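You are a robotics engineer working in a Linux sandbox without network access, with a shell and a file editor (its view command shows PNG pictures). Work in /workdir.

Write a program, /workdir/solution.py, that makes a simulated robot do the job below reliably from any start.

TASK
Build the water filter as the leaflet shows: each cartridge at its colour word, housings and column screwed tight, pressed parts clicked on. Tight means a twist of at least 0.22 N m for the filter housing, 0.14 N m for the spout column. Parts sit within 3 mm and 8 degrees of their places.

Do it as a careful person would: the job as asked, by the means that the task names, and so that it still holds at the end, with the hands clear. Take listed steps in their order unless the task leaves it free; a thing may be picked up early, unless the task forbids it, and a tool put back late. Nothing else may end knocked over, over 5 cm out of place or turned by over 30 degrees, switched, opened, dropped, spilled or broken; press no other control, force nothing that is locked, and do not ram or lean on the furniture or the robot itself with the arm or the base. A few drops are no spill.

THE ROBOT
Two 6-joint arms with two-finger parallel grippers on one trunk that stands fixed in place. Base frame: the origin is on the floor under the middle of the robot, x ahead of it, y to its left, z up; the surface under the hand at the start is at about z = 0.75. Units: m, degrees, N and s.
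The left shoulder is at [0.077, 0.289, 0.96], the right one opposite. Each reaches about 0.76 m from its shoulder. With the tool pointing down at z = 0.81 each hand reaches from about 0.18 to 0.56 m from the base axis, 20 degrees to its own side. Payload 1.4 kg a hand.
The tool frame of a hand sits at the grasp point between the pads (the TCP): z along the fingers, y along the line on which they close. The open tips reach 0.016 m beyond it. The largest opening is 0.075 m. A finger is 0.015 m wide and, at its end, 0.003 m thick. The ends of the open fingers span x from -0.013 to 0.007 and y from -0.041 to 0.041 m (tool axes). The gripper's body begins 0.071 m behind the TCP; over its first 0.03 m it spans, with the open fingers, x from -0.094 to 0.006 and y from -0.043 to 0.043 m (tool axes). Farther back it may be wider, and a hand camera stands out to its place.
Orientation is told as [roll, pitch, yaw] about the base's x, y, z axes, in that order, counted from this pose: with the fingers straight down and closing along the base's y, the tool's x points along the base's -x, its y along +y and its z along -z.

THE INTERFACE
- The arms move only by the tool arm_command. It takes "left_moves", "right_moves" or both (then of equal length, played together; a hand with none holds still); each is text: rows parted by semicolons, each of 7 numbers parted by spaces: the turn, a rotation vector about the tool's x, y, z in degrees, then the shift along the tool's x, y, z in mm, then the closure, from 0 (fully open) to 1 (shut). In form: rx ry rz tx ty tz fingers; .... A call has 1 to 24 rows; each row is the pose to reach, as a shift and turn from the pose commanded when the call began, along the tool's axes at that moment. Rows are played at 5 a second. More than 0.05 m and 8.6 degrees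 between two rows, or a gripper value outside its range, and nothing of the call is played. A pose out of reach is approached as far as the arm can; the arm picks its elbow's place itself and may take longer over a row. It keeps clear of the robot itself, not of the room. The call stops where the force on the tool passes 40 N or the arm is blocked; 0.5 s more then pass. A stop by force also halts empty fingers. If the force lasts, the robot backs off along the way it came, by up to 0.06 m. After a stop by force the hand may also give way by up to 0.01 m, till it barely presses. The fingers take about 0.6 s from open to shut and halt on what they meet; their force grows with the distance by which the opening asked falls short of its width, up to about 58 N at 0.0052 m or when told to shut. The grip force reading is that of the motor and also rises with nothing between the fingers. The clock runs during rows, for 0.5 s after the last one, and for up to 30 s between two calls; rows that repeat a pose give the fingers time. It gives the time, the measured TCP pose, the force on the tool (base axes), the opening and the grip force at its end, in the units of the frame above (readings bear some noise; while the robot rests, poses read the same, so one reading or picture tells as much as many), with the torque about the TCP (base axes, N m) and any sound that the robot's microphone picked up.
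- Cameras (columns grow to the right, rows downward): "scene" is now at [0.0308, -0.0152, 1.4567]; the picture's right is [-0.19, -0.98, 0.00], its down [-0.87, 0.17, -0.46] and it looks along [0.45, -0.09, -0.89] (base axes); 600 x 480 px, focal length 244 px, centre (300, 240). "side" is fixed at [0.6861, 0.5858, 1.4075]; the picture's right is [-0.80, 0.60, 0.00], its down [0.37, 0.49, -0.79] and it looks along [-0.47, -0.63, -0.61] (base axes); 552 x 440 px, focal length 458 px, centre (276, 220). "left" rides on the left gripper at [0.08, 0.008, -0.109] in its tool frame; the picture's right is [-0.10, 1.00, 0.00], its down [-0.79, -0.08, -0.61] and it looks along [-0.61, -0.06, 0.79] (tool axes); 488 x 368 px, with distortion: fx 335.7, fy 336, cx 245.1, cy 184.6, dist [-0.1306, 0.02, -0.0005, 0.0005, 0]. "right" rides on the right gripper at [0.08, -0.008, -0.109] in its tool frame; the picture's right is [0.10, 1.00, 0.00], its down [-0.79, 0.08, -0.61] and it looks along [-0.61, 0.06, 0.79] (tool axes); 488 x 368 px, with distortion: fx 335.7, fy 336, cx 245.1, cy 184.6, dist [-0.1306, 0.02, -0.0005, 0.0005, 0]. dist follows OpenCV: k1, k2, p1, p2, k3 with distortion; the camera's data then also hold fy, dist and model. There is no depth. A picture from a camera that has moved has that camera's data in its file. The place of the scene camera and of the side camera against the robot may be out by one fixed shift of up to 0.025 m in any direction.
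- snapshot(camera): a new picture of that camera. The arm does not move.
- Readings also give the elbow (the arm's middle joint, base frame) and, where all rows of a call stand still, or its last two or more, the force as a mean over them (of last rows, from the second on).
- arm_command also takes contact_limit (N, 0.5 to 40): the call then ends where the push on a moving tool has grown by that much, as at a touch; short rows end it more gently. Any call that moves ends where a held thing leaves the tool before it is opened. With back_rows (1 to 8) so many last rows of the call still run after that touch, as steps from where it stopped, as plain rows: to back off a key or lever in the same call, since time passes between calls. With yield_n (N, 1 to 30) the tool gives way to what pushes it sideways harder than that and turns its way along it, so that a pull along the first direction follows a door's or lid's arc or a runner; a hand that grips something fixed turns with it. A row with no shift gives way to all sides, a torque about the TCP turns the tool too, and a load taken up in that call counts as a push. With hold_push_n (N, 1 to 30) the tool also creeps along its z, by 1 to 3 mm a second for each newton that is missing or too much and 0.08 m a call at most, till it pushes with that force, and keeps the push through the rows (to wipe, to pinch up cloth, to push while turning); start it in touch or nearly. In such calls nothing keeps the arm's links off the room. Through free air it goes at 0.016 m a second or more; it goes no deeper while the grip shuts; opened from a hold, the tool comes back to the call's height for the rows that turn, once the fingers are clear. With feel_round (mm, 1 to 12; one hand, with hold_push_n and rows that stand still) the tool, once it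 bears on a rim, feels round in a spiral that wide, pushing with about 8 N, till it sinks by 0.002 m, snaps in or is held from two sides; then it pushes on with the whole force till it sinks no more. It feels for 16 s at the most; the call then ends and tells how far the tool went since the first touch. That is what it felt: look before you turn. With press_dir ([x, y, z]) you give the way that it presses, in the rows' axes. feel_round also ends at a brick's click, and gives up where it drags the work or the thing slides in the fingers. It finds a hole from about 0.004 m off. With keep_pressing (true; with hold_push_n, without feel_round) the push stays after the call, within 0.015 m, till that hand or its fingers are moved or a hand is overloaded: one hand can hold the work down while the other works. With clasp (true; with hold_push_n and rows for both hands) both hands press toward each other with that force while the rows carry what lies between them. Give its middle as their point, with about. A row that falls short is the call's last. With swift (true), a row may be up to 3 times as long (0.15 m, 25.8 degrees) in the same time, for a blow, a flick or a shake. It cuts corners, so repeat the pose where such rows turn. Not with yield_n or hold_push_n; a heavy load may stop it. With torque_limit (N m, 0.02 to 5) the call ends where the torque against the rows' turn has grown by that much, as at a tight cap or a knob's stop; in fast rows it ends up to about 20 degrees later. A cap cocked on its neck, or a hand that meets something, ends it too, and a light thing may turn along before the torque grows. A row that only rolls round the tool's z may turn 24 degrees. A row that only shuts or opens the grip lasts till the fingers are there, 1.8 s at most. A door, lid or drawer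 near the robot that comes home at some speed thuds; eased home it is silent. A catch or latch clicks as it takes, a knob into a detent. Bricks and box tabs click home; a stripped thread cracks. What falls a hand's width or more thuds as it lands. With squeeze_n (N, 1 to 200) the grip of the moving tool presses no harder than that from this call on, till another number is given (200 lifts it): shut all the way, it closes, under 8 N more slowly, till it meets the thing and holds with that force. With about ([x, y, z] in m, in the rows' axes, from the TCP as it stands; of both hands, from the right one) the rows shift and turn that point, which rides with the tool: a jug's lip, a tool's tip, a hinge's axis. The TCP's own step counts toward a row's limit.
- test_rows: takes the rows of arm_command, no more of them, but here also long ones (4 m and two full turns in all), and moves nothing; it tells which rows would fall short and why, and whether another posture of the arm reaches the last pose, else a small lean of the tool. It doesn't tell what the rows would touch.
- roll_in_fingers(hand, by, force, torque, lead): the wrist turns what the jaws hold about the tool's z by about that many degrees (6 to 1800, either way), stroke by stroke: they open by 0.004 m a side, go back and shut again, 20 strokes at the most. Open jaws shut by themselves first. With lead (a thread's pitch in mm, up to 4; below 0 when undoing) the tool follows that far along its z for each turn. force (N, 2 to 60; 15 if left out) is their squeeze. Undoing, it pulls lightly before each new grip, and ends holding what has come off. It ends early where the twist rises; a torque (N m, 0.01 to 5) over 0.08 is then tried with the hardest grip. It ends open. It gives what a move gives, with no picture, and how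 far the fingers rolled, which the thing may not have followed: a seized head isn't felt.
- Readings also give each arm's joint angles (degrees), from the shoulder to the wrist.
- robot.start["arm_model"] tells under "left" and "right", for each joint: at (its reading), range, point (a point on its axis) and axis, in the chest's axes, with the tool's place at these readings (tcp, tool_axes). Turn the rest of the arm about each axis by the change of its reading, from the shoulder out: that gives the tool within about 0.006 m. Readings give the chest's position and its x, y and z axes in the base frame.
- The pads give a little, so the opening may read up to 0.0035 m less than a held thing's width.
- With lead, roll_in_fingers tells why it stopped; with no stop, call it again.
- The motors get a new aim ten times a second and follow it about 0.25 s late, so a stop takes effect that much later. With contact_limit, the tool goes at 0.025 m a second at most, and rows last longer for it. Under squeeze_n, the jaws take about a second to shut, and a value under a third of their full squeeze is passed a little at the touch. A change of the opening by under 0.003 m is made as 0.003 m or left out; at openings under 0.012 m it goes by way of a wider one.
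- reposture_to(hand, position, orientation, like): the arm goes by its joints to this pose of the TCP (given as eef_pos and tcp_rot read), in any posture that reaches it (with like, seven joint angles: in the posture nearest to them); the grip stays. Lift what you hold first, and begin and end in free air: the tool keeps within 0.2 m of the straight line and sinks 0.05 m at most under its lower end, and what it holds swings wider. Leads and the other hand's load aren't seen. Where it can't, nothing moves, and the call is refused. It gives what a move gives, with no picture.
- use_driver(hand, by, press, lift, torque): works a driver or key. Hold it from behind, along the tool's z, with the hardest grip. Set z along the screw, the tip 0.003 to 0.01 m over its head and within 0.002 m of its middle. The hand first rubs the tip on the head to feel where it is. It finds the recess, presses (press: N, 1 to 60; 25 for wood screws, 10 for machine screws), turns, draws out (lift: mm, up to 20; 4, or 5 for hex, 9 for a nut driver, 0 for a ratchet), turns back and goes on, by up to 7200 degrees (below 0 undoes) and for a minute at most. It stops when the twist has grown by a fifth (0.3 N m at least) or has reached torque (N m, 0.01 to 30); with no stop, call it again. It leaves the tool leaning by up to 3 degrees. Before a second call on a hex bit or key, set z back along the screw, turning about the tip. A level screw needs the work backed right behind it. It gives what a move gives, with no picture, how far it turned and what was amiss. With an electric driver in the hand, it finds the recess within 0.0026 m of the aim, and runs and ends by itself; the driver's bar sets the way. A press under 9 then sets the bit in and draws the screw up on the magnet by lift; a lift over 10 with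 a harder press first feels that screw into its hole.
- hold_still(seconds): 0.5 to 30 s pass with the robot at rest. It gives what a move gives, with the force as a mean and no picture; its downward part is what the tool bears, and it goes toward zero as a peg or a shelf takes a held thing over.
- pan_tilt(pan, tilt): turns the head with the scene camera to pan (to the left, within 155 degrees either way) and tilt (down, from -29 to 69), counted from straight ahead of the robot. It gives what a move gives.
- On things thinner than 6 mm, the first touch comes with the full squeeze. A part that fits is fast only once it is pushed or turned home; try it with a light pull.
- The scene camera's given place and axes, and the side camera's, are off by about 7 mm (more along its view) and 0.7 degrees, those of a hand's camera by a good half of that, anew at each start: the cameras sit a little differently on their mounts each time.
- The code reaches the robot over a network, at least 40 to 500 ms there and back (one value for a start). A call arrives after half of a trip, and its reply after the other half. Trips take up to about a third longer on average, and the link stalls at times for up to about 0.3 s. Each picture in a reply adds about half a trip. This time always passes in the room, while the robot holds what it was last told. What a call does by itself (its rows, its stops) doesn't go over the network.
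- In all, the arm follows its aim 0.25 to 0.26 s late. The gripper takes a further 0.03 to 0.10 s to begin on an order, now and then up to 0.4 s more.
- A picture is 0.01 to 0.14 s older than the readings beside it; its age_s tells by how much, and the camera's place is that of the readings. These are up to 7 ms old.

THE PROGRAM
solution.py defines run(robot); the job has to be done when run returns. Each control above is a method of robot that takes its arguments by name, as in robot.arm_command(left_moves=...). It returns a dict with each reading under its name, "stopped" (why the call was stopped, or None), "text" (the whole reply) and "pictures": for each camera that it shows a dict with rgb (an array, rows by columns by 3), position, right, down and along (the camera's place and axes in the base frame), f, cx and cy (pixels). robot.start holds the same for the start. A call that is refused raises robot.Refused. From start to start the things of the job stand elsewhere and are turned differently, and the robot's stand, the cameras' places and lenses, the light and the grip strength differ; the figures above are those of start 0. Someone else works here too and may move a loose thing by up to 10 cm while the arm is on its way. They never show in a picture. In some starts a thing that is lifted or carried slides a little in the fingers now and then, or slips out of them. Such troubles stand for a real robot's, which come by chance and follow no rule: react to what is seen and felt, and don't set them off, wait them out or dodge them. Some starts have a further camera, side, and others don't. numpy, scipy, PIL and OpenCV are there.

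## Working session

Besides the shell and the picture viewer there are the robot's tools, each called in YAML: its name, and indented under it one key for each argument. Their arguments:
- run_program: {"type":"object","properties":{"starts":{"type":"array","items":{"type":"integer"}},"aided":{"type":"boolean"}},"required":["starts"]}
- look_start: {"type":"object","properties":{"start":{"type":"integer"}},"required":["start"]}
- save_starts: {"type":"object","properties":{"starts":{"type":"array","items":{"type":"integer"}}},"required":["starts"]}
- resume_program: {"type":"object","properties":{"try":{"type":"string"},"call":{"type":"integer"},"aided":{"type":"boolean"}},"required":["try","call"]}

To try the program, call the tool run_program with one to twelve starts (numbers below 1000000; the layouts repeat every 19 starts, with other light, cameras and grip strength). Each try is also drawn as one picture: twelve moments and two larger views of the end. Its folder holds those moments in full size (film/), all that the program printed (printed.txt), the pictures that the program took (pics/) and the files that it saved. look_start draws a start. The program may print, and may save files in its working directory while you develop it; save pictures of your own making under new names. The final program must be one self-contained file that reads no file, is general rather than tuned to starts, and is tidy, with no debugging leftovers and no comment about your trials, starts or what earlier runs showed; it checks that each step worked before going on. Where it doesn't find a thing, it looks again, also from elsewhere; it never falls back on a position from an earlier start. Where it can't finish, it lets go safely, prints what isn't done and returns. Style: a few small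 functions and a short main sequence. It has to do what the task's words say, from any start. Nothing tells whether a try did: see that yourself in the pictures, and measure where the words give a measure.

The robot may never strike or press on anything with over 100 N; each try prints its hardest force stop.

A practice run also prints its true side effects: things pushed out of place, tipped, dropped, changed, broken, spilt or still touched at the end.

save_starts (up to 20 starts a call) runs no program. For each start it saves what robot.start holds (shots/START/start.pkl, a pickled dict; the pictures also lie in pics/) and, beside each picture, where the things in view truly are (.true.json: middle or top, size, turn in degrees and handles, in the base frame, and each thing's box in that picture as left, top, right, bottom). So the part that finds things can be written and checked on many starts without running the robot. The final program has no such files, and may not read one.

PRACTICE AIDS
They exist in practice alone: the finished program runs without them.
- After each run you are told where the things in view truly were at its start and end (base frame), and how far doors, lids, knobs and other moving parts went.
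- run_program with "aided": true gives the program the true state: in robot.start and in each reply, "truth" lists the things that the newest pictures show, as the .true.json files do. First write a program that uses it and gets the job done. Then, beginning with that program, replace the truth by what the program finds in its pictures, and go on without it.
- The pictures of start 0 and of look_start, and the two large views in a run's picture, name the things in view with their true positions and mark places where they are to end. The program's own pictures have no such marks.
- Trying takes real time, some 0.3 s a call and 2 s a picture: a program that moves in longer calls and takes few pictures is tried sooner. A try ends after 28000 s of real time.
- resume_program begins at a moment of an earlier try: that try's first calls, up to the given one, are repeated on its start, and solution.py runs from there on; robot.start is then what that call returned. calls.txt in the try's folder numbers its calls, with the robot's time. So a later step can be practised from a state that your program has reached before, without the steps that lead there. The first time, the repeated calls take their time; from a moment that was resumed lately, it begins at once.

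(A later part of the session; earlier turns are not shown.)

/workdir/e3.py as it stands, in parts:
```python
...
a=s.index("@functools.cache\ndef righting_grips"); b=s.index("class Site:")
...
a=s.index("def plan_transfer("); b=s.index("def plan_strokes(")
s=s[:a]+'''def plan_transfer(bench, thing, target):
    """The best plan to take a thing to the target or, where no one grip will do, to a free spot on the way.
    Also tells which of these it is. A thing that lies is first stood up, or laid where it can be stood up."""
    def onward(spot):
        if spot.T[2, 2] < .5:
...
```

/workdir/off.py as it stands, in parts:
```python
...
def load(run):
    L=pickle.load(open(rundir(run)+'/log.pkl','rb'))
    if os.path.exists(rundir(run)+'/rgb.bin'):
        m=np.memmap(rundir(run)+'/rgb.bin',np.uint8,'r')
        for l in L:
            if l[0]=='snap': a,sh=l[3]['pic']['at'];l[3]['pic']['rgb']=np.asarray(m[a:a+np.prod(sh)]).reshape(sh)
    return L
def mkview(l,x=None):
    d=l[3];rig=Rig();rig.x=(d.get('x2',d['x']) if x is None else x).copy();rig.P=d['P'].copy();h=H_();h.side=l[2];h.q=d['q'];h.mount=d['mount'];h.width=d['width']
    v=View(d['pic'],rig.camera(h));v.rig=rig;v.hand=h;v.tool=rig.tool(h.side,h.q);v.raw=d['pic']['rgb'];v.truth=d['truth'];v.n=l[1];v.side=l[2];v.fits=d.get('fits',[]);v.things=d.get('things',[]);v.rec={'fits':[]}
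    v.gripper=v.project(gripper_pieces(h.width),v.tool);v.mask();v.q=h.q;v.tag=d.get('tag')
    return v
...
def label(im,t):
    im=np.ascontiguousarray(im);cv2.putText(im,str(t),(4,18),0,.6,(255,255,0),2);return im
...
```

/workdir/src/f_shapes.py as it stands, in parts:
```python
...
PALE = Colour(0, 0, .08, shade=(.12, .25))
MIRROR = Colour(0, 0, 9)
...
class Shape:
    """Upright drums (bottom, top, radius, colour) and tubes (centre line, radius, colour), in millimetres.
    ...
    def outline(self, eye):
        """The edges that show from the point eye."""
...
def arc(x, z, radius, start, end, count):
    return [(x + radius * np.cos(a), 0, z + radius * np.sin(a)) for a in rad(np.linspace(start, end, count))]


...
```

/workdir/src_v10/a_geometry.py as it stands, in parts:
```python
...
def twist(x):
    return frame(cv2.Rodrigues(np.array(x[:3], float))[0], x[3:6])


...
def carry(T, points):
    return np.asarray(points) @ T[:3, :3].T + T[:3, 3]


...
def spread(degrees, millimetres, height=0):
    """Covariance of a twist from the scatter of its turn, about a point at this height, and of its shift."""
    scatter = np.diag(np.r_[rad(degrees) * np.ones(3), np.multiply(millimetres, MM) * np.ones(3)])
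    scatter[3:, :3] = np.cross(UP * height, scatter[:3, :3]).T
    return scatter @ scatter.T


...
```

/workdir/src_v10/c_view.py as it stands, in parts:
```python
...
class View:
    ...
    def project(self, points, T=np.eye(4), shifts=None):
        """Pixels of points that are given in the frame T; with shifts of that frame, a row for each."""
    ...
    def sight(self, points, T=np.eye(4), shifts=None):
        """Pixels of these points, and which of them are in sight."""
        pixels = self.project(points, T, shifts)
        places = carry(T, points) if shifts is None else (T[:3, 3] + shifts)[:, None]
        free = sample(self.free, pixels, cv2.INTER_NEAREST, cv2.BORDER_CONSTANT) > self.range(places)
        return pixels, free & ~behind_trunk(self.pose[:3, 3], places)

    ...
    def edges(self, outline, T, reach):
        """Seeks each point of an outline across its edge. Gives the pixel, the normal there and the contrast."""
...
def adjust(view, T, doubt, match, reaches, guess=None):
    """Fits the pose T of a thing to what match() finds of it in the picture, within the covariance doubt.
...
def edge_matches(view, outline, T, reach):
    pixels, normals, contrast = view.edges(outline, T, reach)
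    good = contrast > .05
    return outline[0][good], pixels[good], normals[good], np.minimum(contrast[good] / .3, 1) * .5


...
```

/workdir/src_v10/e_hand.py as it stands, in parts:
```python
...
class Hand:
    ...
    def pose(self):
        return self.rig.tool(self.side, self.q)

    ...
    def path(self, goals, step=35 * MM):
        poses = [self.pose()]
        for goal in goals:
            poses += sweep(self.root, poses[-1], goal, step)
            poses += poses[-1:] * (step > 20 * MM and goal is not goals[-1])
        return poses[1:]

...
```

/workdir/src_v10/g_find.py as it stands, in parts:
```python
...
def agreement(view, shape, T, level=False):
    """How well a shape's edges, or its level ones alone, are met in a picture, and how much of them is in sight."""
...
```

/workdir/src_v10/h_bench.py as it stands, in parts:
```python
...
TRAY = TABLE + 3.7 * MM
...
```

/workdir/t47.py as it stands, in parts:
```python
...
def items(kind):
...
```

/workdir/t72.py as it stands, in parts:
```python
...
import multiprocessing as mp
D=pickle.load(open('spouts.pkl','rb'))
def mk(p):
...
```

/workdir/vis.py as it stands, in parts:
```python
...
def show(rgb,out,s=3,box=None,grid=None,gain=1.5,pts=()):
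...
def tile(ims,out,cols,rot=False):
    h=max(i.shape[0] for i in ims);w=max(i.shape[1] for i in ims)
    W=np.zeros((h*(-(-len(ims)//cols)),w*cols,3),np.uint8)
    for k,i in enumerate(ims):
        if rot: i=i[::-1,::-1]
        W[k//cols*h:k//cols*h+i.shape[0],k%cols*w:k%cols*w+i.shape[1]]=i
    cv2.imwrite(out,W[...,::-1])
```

View /workdir/v/a.png

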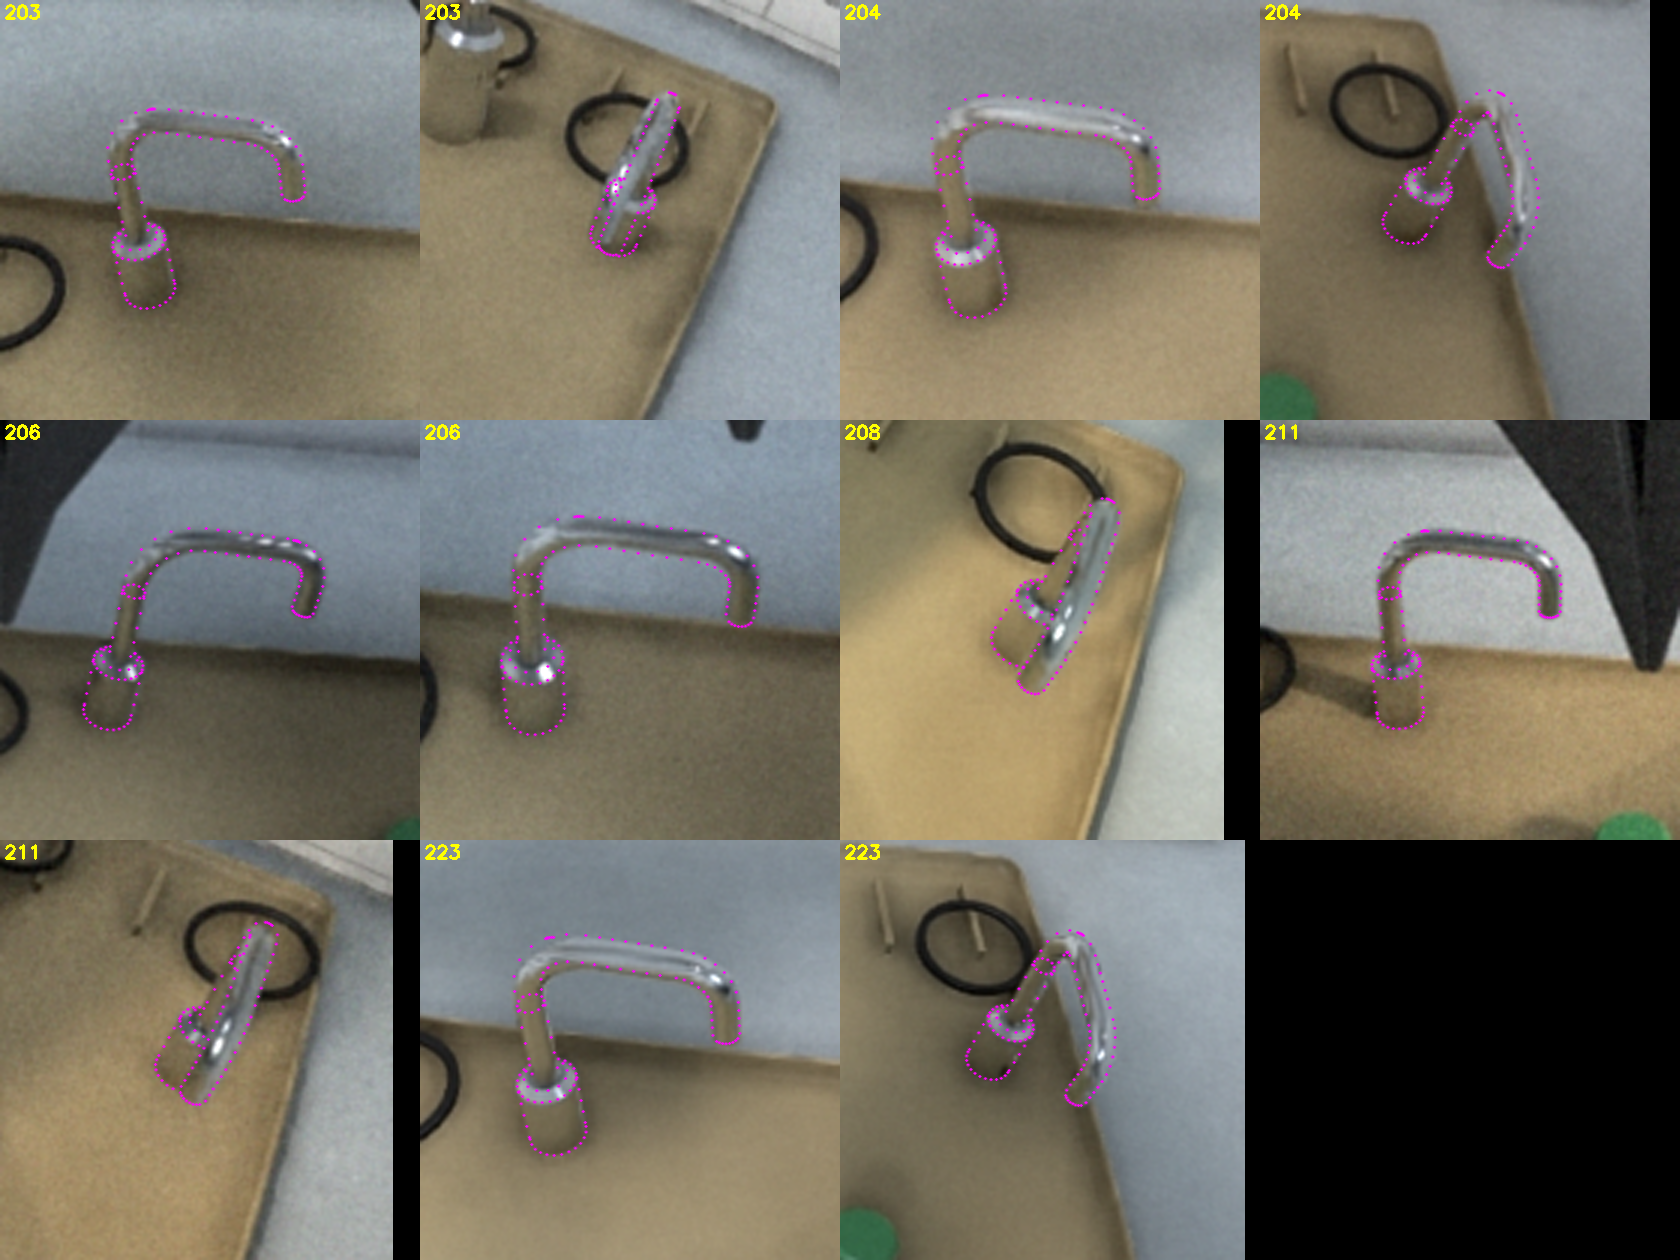

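```bash
cd /workdir && cat > t73.py <<'EOF'
from off import *
D=pickle.load(open('spouts.pkl','rb'))
def mk(p):
    r,r1,top,reach,r2,mouth,r0,top2,rs,hs=p
    return Shape([(0, hs, rs, MIRROR), (hs, hs+2.5, 7, PALE), (hs+2.5, 62, r0, MIRROR)],
      [(arc(r1, top-r1, r1, 180, 90, 10) + [(x, 0, z) for x,z in np.linspace((r1,top),(reach-r2,top2),8)[1:-1]] + arc(reach-r2, top2-r2, r2, 90, 0, 8)+[(reach,0,z) for z in np.linspace(top2-r2,mouth,5)[1:]], r, MIRROR)])
p0=np.array([4,21,88.5,63,13,63,4.1,88.5,9.6,27]);sig=np.array([.5,4,3,3,3,3,.3,3,.4,1])
if not os.path.exists('sv.pkl'):
    S=[]
    for r in D:
        T=[f for f in D[r][0][3]['fits'] if f[0]=='spout'][0][2].copy();T[2,3]=TRAY+.0005
        for l in load(r):
            if l[0]=='snap' and l[1]<60 and l[2]=='right':
                v=mkview(l);px,seen=v.sight(mk(p0).corners,T);e=carry(inv(T),v.pose[:3,3])
                if seen.mean()>.95 and abs(e[1])/norm(e)**2>1.2: S.append(((l[0],l[1],l[2],{**l[3],'pic':{**l[3]['pic'],'rgb':np.array(l[3]['pic']['rgb'])}}),T))
    pickle.dump(S,open('sv.pkl','wb'))
O=[]
for l,T in pickle.load(open('sv.pkl','rb')): O.append(['side',mkview(l),T,spread((.7,.7,3),(5,5,2)),T])
for r,L in D.items():
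    for k,l in enumerate(L[:4]):
        v=mkview(l);f=[f for f in v.fits if f[0]=='spout'][0];T=f[2].copy();v.pose=f[4]
        if k<2: 
            T0=T.copy();T0[2,3]=TRAY+.0005;O.append([('above','grasp')[k],v,T0,spread((.5,.7,3),(5,5,2)),T])
        else: O.append([('held','over')[k-2],v,T,spread(1,5),T])
print(len(O))
p=p0.copy()
for it,reach in enumerate((12,8,6,4,4,3,3,2,2,2,2,2)):
    H=np.diag(1/sig**2);g=(p-p0)/sig**2;sh=mk(p);alts=[mk(p+d*1e-3) for d in np.eye(len(p))];ag={}
    for o in O:
        tag,v,T0,dbt,T=o
        x=adjust(v,T0,dbt,lambda T,reach: edge_matches(v,sh.outline(carry(inv(T),v.pose[:3,3])),T,reach),(reach,),T)[0]
        o[4]=T=T0@twist(x);eye=carry(inv(T),v.pose[:3,3])
        vis=Shape.visible;keep=[]
        Shape.visible=lambda s,P,e: keep.append(vis(s,P,e)) or keep[0]
        ol=sh.outline(eye);Shape.visible=lambda s,P,e: keep[0]
        try: A=[a.outline(eye)[0] for a in alts]
        except Exception: Shape.visible=vis;continue
        Shape.visible=vis
        px,n,c=v.edges(ol,T,reach);good=c>.05;w=np.minimum(c[good]/.3,1)*.5
        ms=lambda P,T:((v.project(P,T)-px)*n).sum(1)[good]
        m=ms(ol[0],T);Jp=np.array([(ms(a,T)-m)/1e-3 for a in A]);Jx=np.array([(ms(ol[0],T@twist(d*1e-6))-m)/1e-6 for d in np.eye(6)])
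        if abs(Jp).max()>100: continue
        w=w/(max(reach/6,.5)**2+m**2)*.3
        Hx=inv(dbt)+(Jx*w)@Jx.T;gx=inv(dbt)@x+(Jx*w)@m;B=(Jp*w)@Jx.T
        H+=(Jp*w)@Jp.T-B@inv(Hx)@B.T;g=g+(Jp*w)@m-B@inv(Hx)@gx
        ag.setdefault(tag,[]).append([agreement(v,sh,T)[0],*((T-T0)[:3,3]*1000)])
    p=p-np.linalg.solve(H,g)*1.3
    print(reach,p.round(2),{k:np.mean(a,0).round(2) for k,a in ag.items()},flush=True)
pickle.dump(p,open('sp.pkl','wb'))
ims=[]
for o in O[-24:-8]:
    v,T=o[1],o[4];ims.append(label(show(v.raw,None,2,box=(190,10,290,250),gain=200/np.percentile(v.raw,97),pts=[(v.project(mk(p).outline(carry(inv(T),v.pose[:3,3]))[0],T),(255,0,255))])[::-1,::-1],o[0]))
tile(ims,'v/a.png',8)
EOF
timeout 570 python3 t73.py
```

```text
143
12 [ 4.03 23.04 87.57 62.88 14.16 61.68  4.16 86.76  9.34 27.16] {'side': array([ 0.47, -0.16,  1.82, -1.53]), 'above': array([ 0.46, -0.72, -0.11, -0.89]), 'grasp': array([0.54, 0.19, 0.24, 0.74]), 'held': array([ 0.55,  0.35,  0.09, -0.09]), 'over': array([ 0.52,  0.34,  0.03, -0.63])}
8 [ 4.1  24.28 87.33 62.72 13.88 61.7   4.25 86.46  9.42 27.26] {'side': array([ 0.55, -0.14,  2.32, -1.37]), 'above': array([ 0.48, -0.07, -0.45, -0.6 ]), 'grasp': array([ 0.58, -0.43, -0.02,  1.26]), 'held': array([ 0.57,  0.48, -0.2 , -0.2 ]), 'over': array([ 0.53,  0.35, -0.27, -0.74])}
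6 [ 4.15 24.65 87.23 62.65 13.5  61.67  4.3  86.63  9.53 27.2 ] {'side': array([ 0.58, -0.29,  2.54, -1.14]), 'above': array([ 0.51,  0.15, -0.54, -0.35]), 'grasp': array([ 0.63, -0.89, -0.01,  1.67]), 'held': array([ 0.63,  0.06, -0.15,  0.25]), 'over': array([ 0.57,  0.09, -0.33, -0.45])}
4 [ 4.17 24.64 87.11 62.61 12.92 61.56  4.3  86.81  9.6  27.11] {'side': array([ 0.6 , -0.43,  2.55, -1.09]), 'above': array([ 0.56,  0.35, -0.5 , -0.29]), 'grasp': array([ 0.66, -0.85,  0.02,  1.8 ]), 'held': array([ 0.67,  0.18, -0.06,  0.26]), 'over': array([ 0.6 ,  0.23, -0.25, -0.37])}
4 [ 4.18 24.67 87.01 62.65 12.65 61.47  4.3  86.93  9.65 27.03] {'side': array([ 0.6 , -0.45,  2.48, -1.06]), 'above': array([ 0.56,  0.44, -0.5 , -0.28]), 'grasp': array([ 0.67, -0.78,  0.08,  1.86]), 'held': array([0.69, 0.22, 0.01, 0.26]), 'over': array([ 0.61,  0.29, -0.19, -0.28])}
3 [ 4.19 24.6  86.89 62.64 12.43 61.34  4.3  86.96  9.69 26.92] {'side': array([ 0.61, -0.54,  2.35, -1.1 ]), 'above': array([ 0.57,  0.53, -0.51, -0.26]), 'grasp': array([ 0.68, -0.7 ,  0.1 ,  1.93]), 'held': array([0.7 , 0.32, 0.05, 0.29]), 'over': array([ 0.63,  0.49, -0.13, -0.42])}
3 [ 4.2  24.57 86.8  62.66 12.42 61.26  4.3  86.94  9.71 26.84] {'side': array([ 0.61, -0.57,  2.27, -1.08]), 'above': array([ 0.58,  0.67, -0.51, -0.28]), 'grasp': array([ 0.68, -0.65,  0.14,  2.  ]), 'held': array([0.71, 0.35, 0.11, 0.37]), 'over': array([ 0.64,  0.67, -0.09, -0.46])}
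2 [ 4.21 24.51 86.71 62.67 12.45 61.13  4.29 86.85  9.74 26.76] {'side': array([ 0.61, -0.64,  2.17, -1.09]), 'above': array([ 0.58,  0.73, -0.5 , -0.25]), 'grasp': array([ 0.69, -0.57,  0.15,  2.04]), 'held': array([0.72, 0.41, 0.11, 0.38]), 'over': array([ 0.64,  0.8 , -0.07, -0.52])}
2 [ 4.22 24.54 86.66 62.68 12.46 61.04  4.29 86.78  9.75 26.7 ] {'side': array([ 0.61, -0.64,  2.13, -1.07]), 'above': array([ 0.59,  0.82, -0.5 , -0.25]), 'grasp': array([ 0.69, -0.53,  0.18,  2.1 ]), 'held': array([0.72, 0.48, 0.14, 0.37]), 'over': array([ 0.64,  0.84, -0.04, -0.48])}
2 [ 4.22 24.55 86.62 62.68 12.47 60.99  4.29 86.74  9.76 26.65] {'side': array([ 0.61, -0.64,  2.05, -1.08]), 'above': array([ 0.59,  0.89, -0.49, -0.28]), 'grasp': array([ 0.69, -0.48,  0.18,  2.15]), 'held': array([0.72, 0.52, 0.13, 0.4 ]), 'over': array([ 0.64,  0.89, -0.05, -0.52])}
2 [ 4.22 24.56 86.59 62.69 12.5  60.96  4.29 86.72  9.77 26.6 ] {'side': array([ 0.61, -0.65,  2.04, -1.04]), 'above': array([ 0.59,  0.9 , -0.5 , -0.25]), 'grasp': array([ 0.69, -0.45,  0.19,  2.16]), 'held': array([0.72, 0.51, 0.15, 0.43]), 'over': array([ 0.65,  0.88, -0.04, -0.5 ])}
2 [ 4.22 24.56 86.58 62.7  12.53 60.93  4.28 86.71  9.77 26.58] {'side': array([ 0.61, -0.65,  2.01, -1.04]), 'above': array([ 0.59,  0.96, -0.5 , -0.27]), 'grasp': array([ 0.69, -0.42,  0.19,  2.19]), 'held': array([0.72, 0.53, 0.15, 0.45]), 'over': array([ 0.65,  0.93, -0.03, -0.5 ])}
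```

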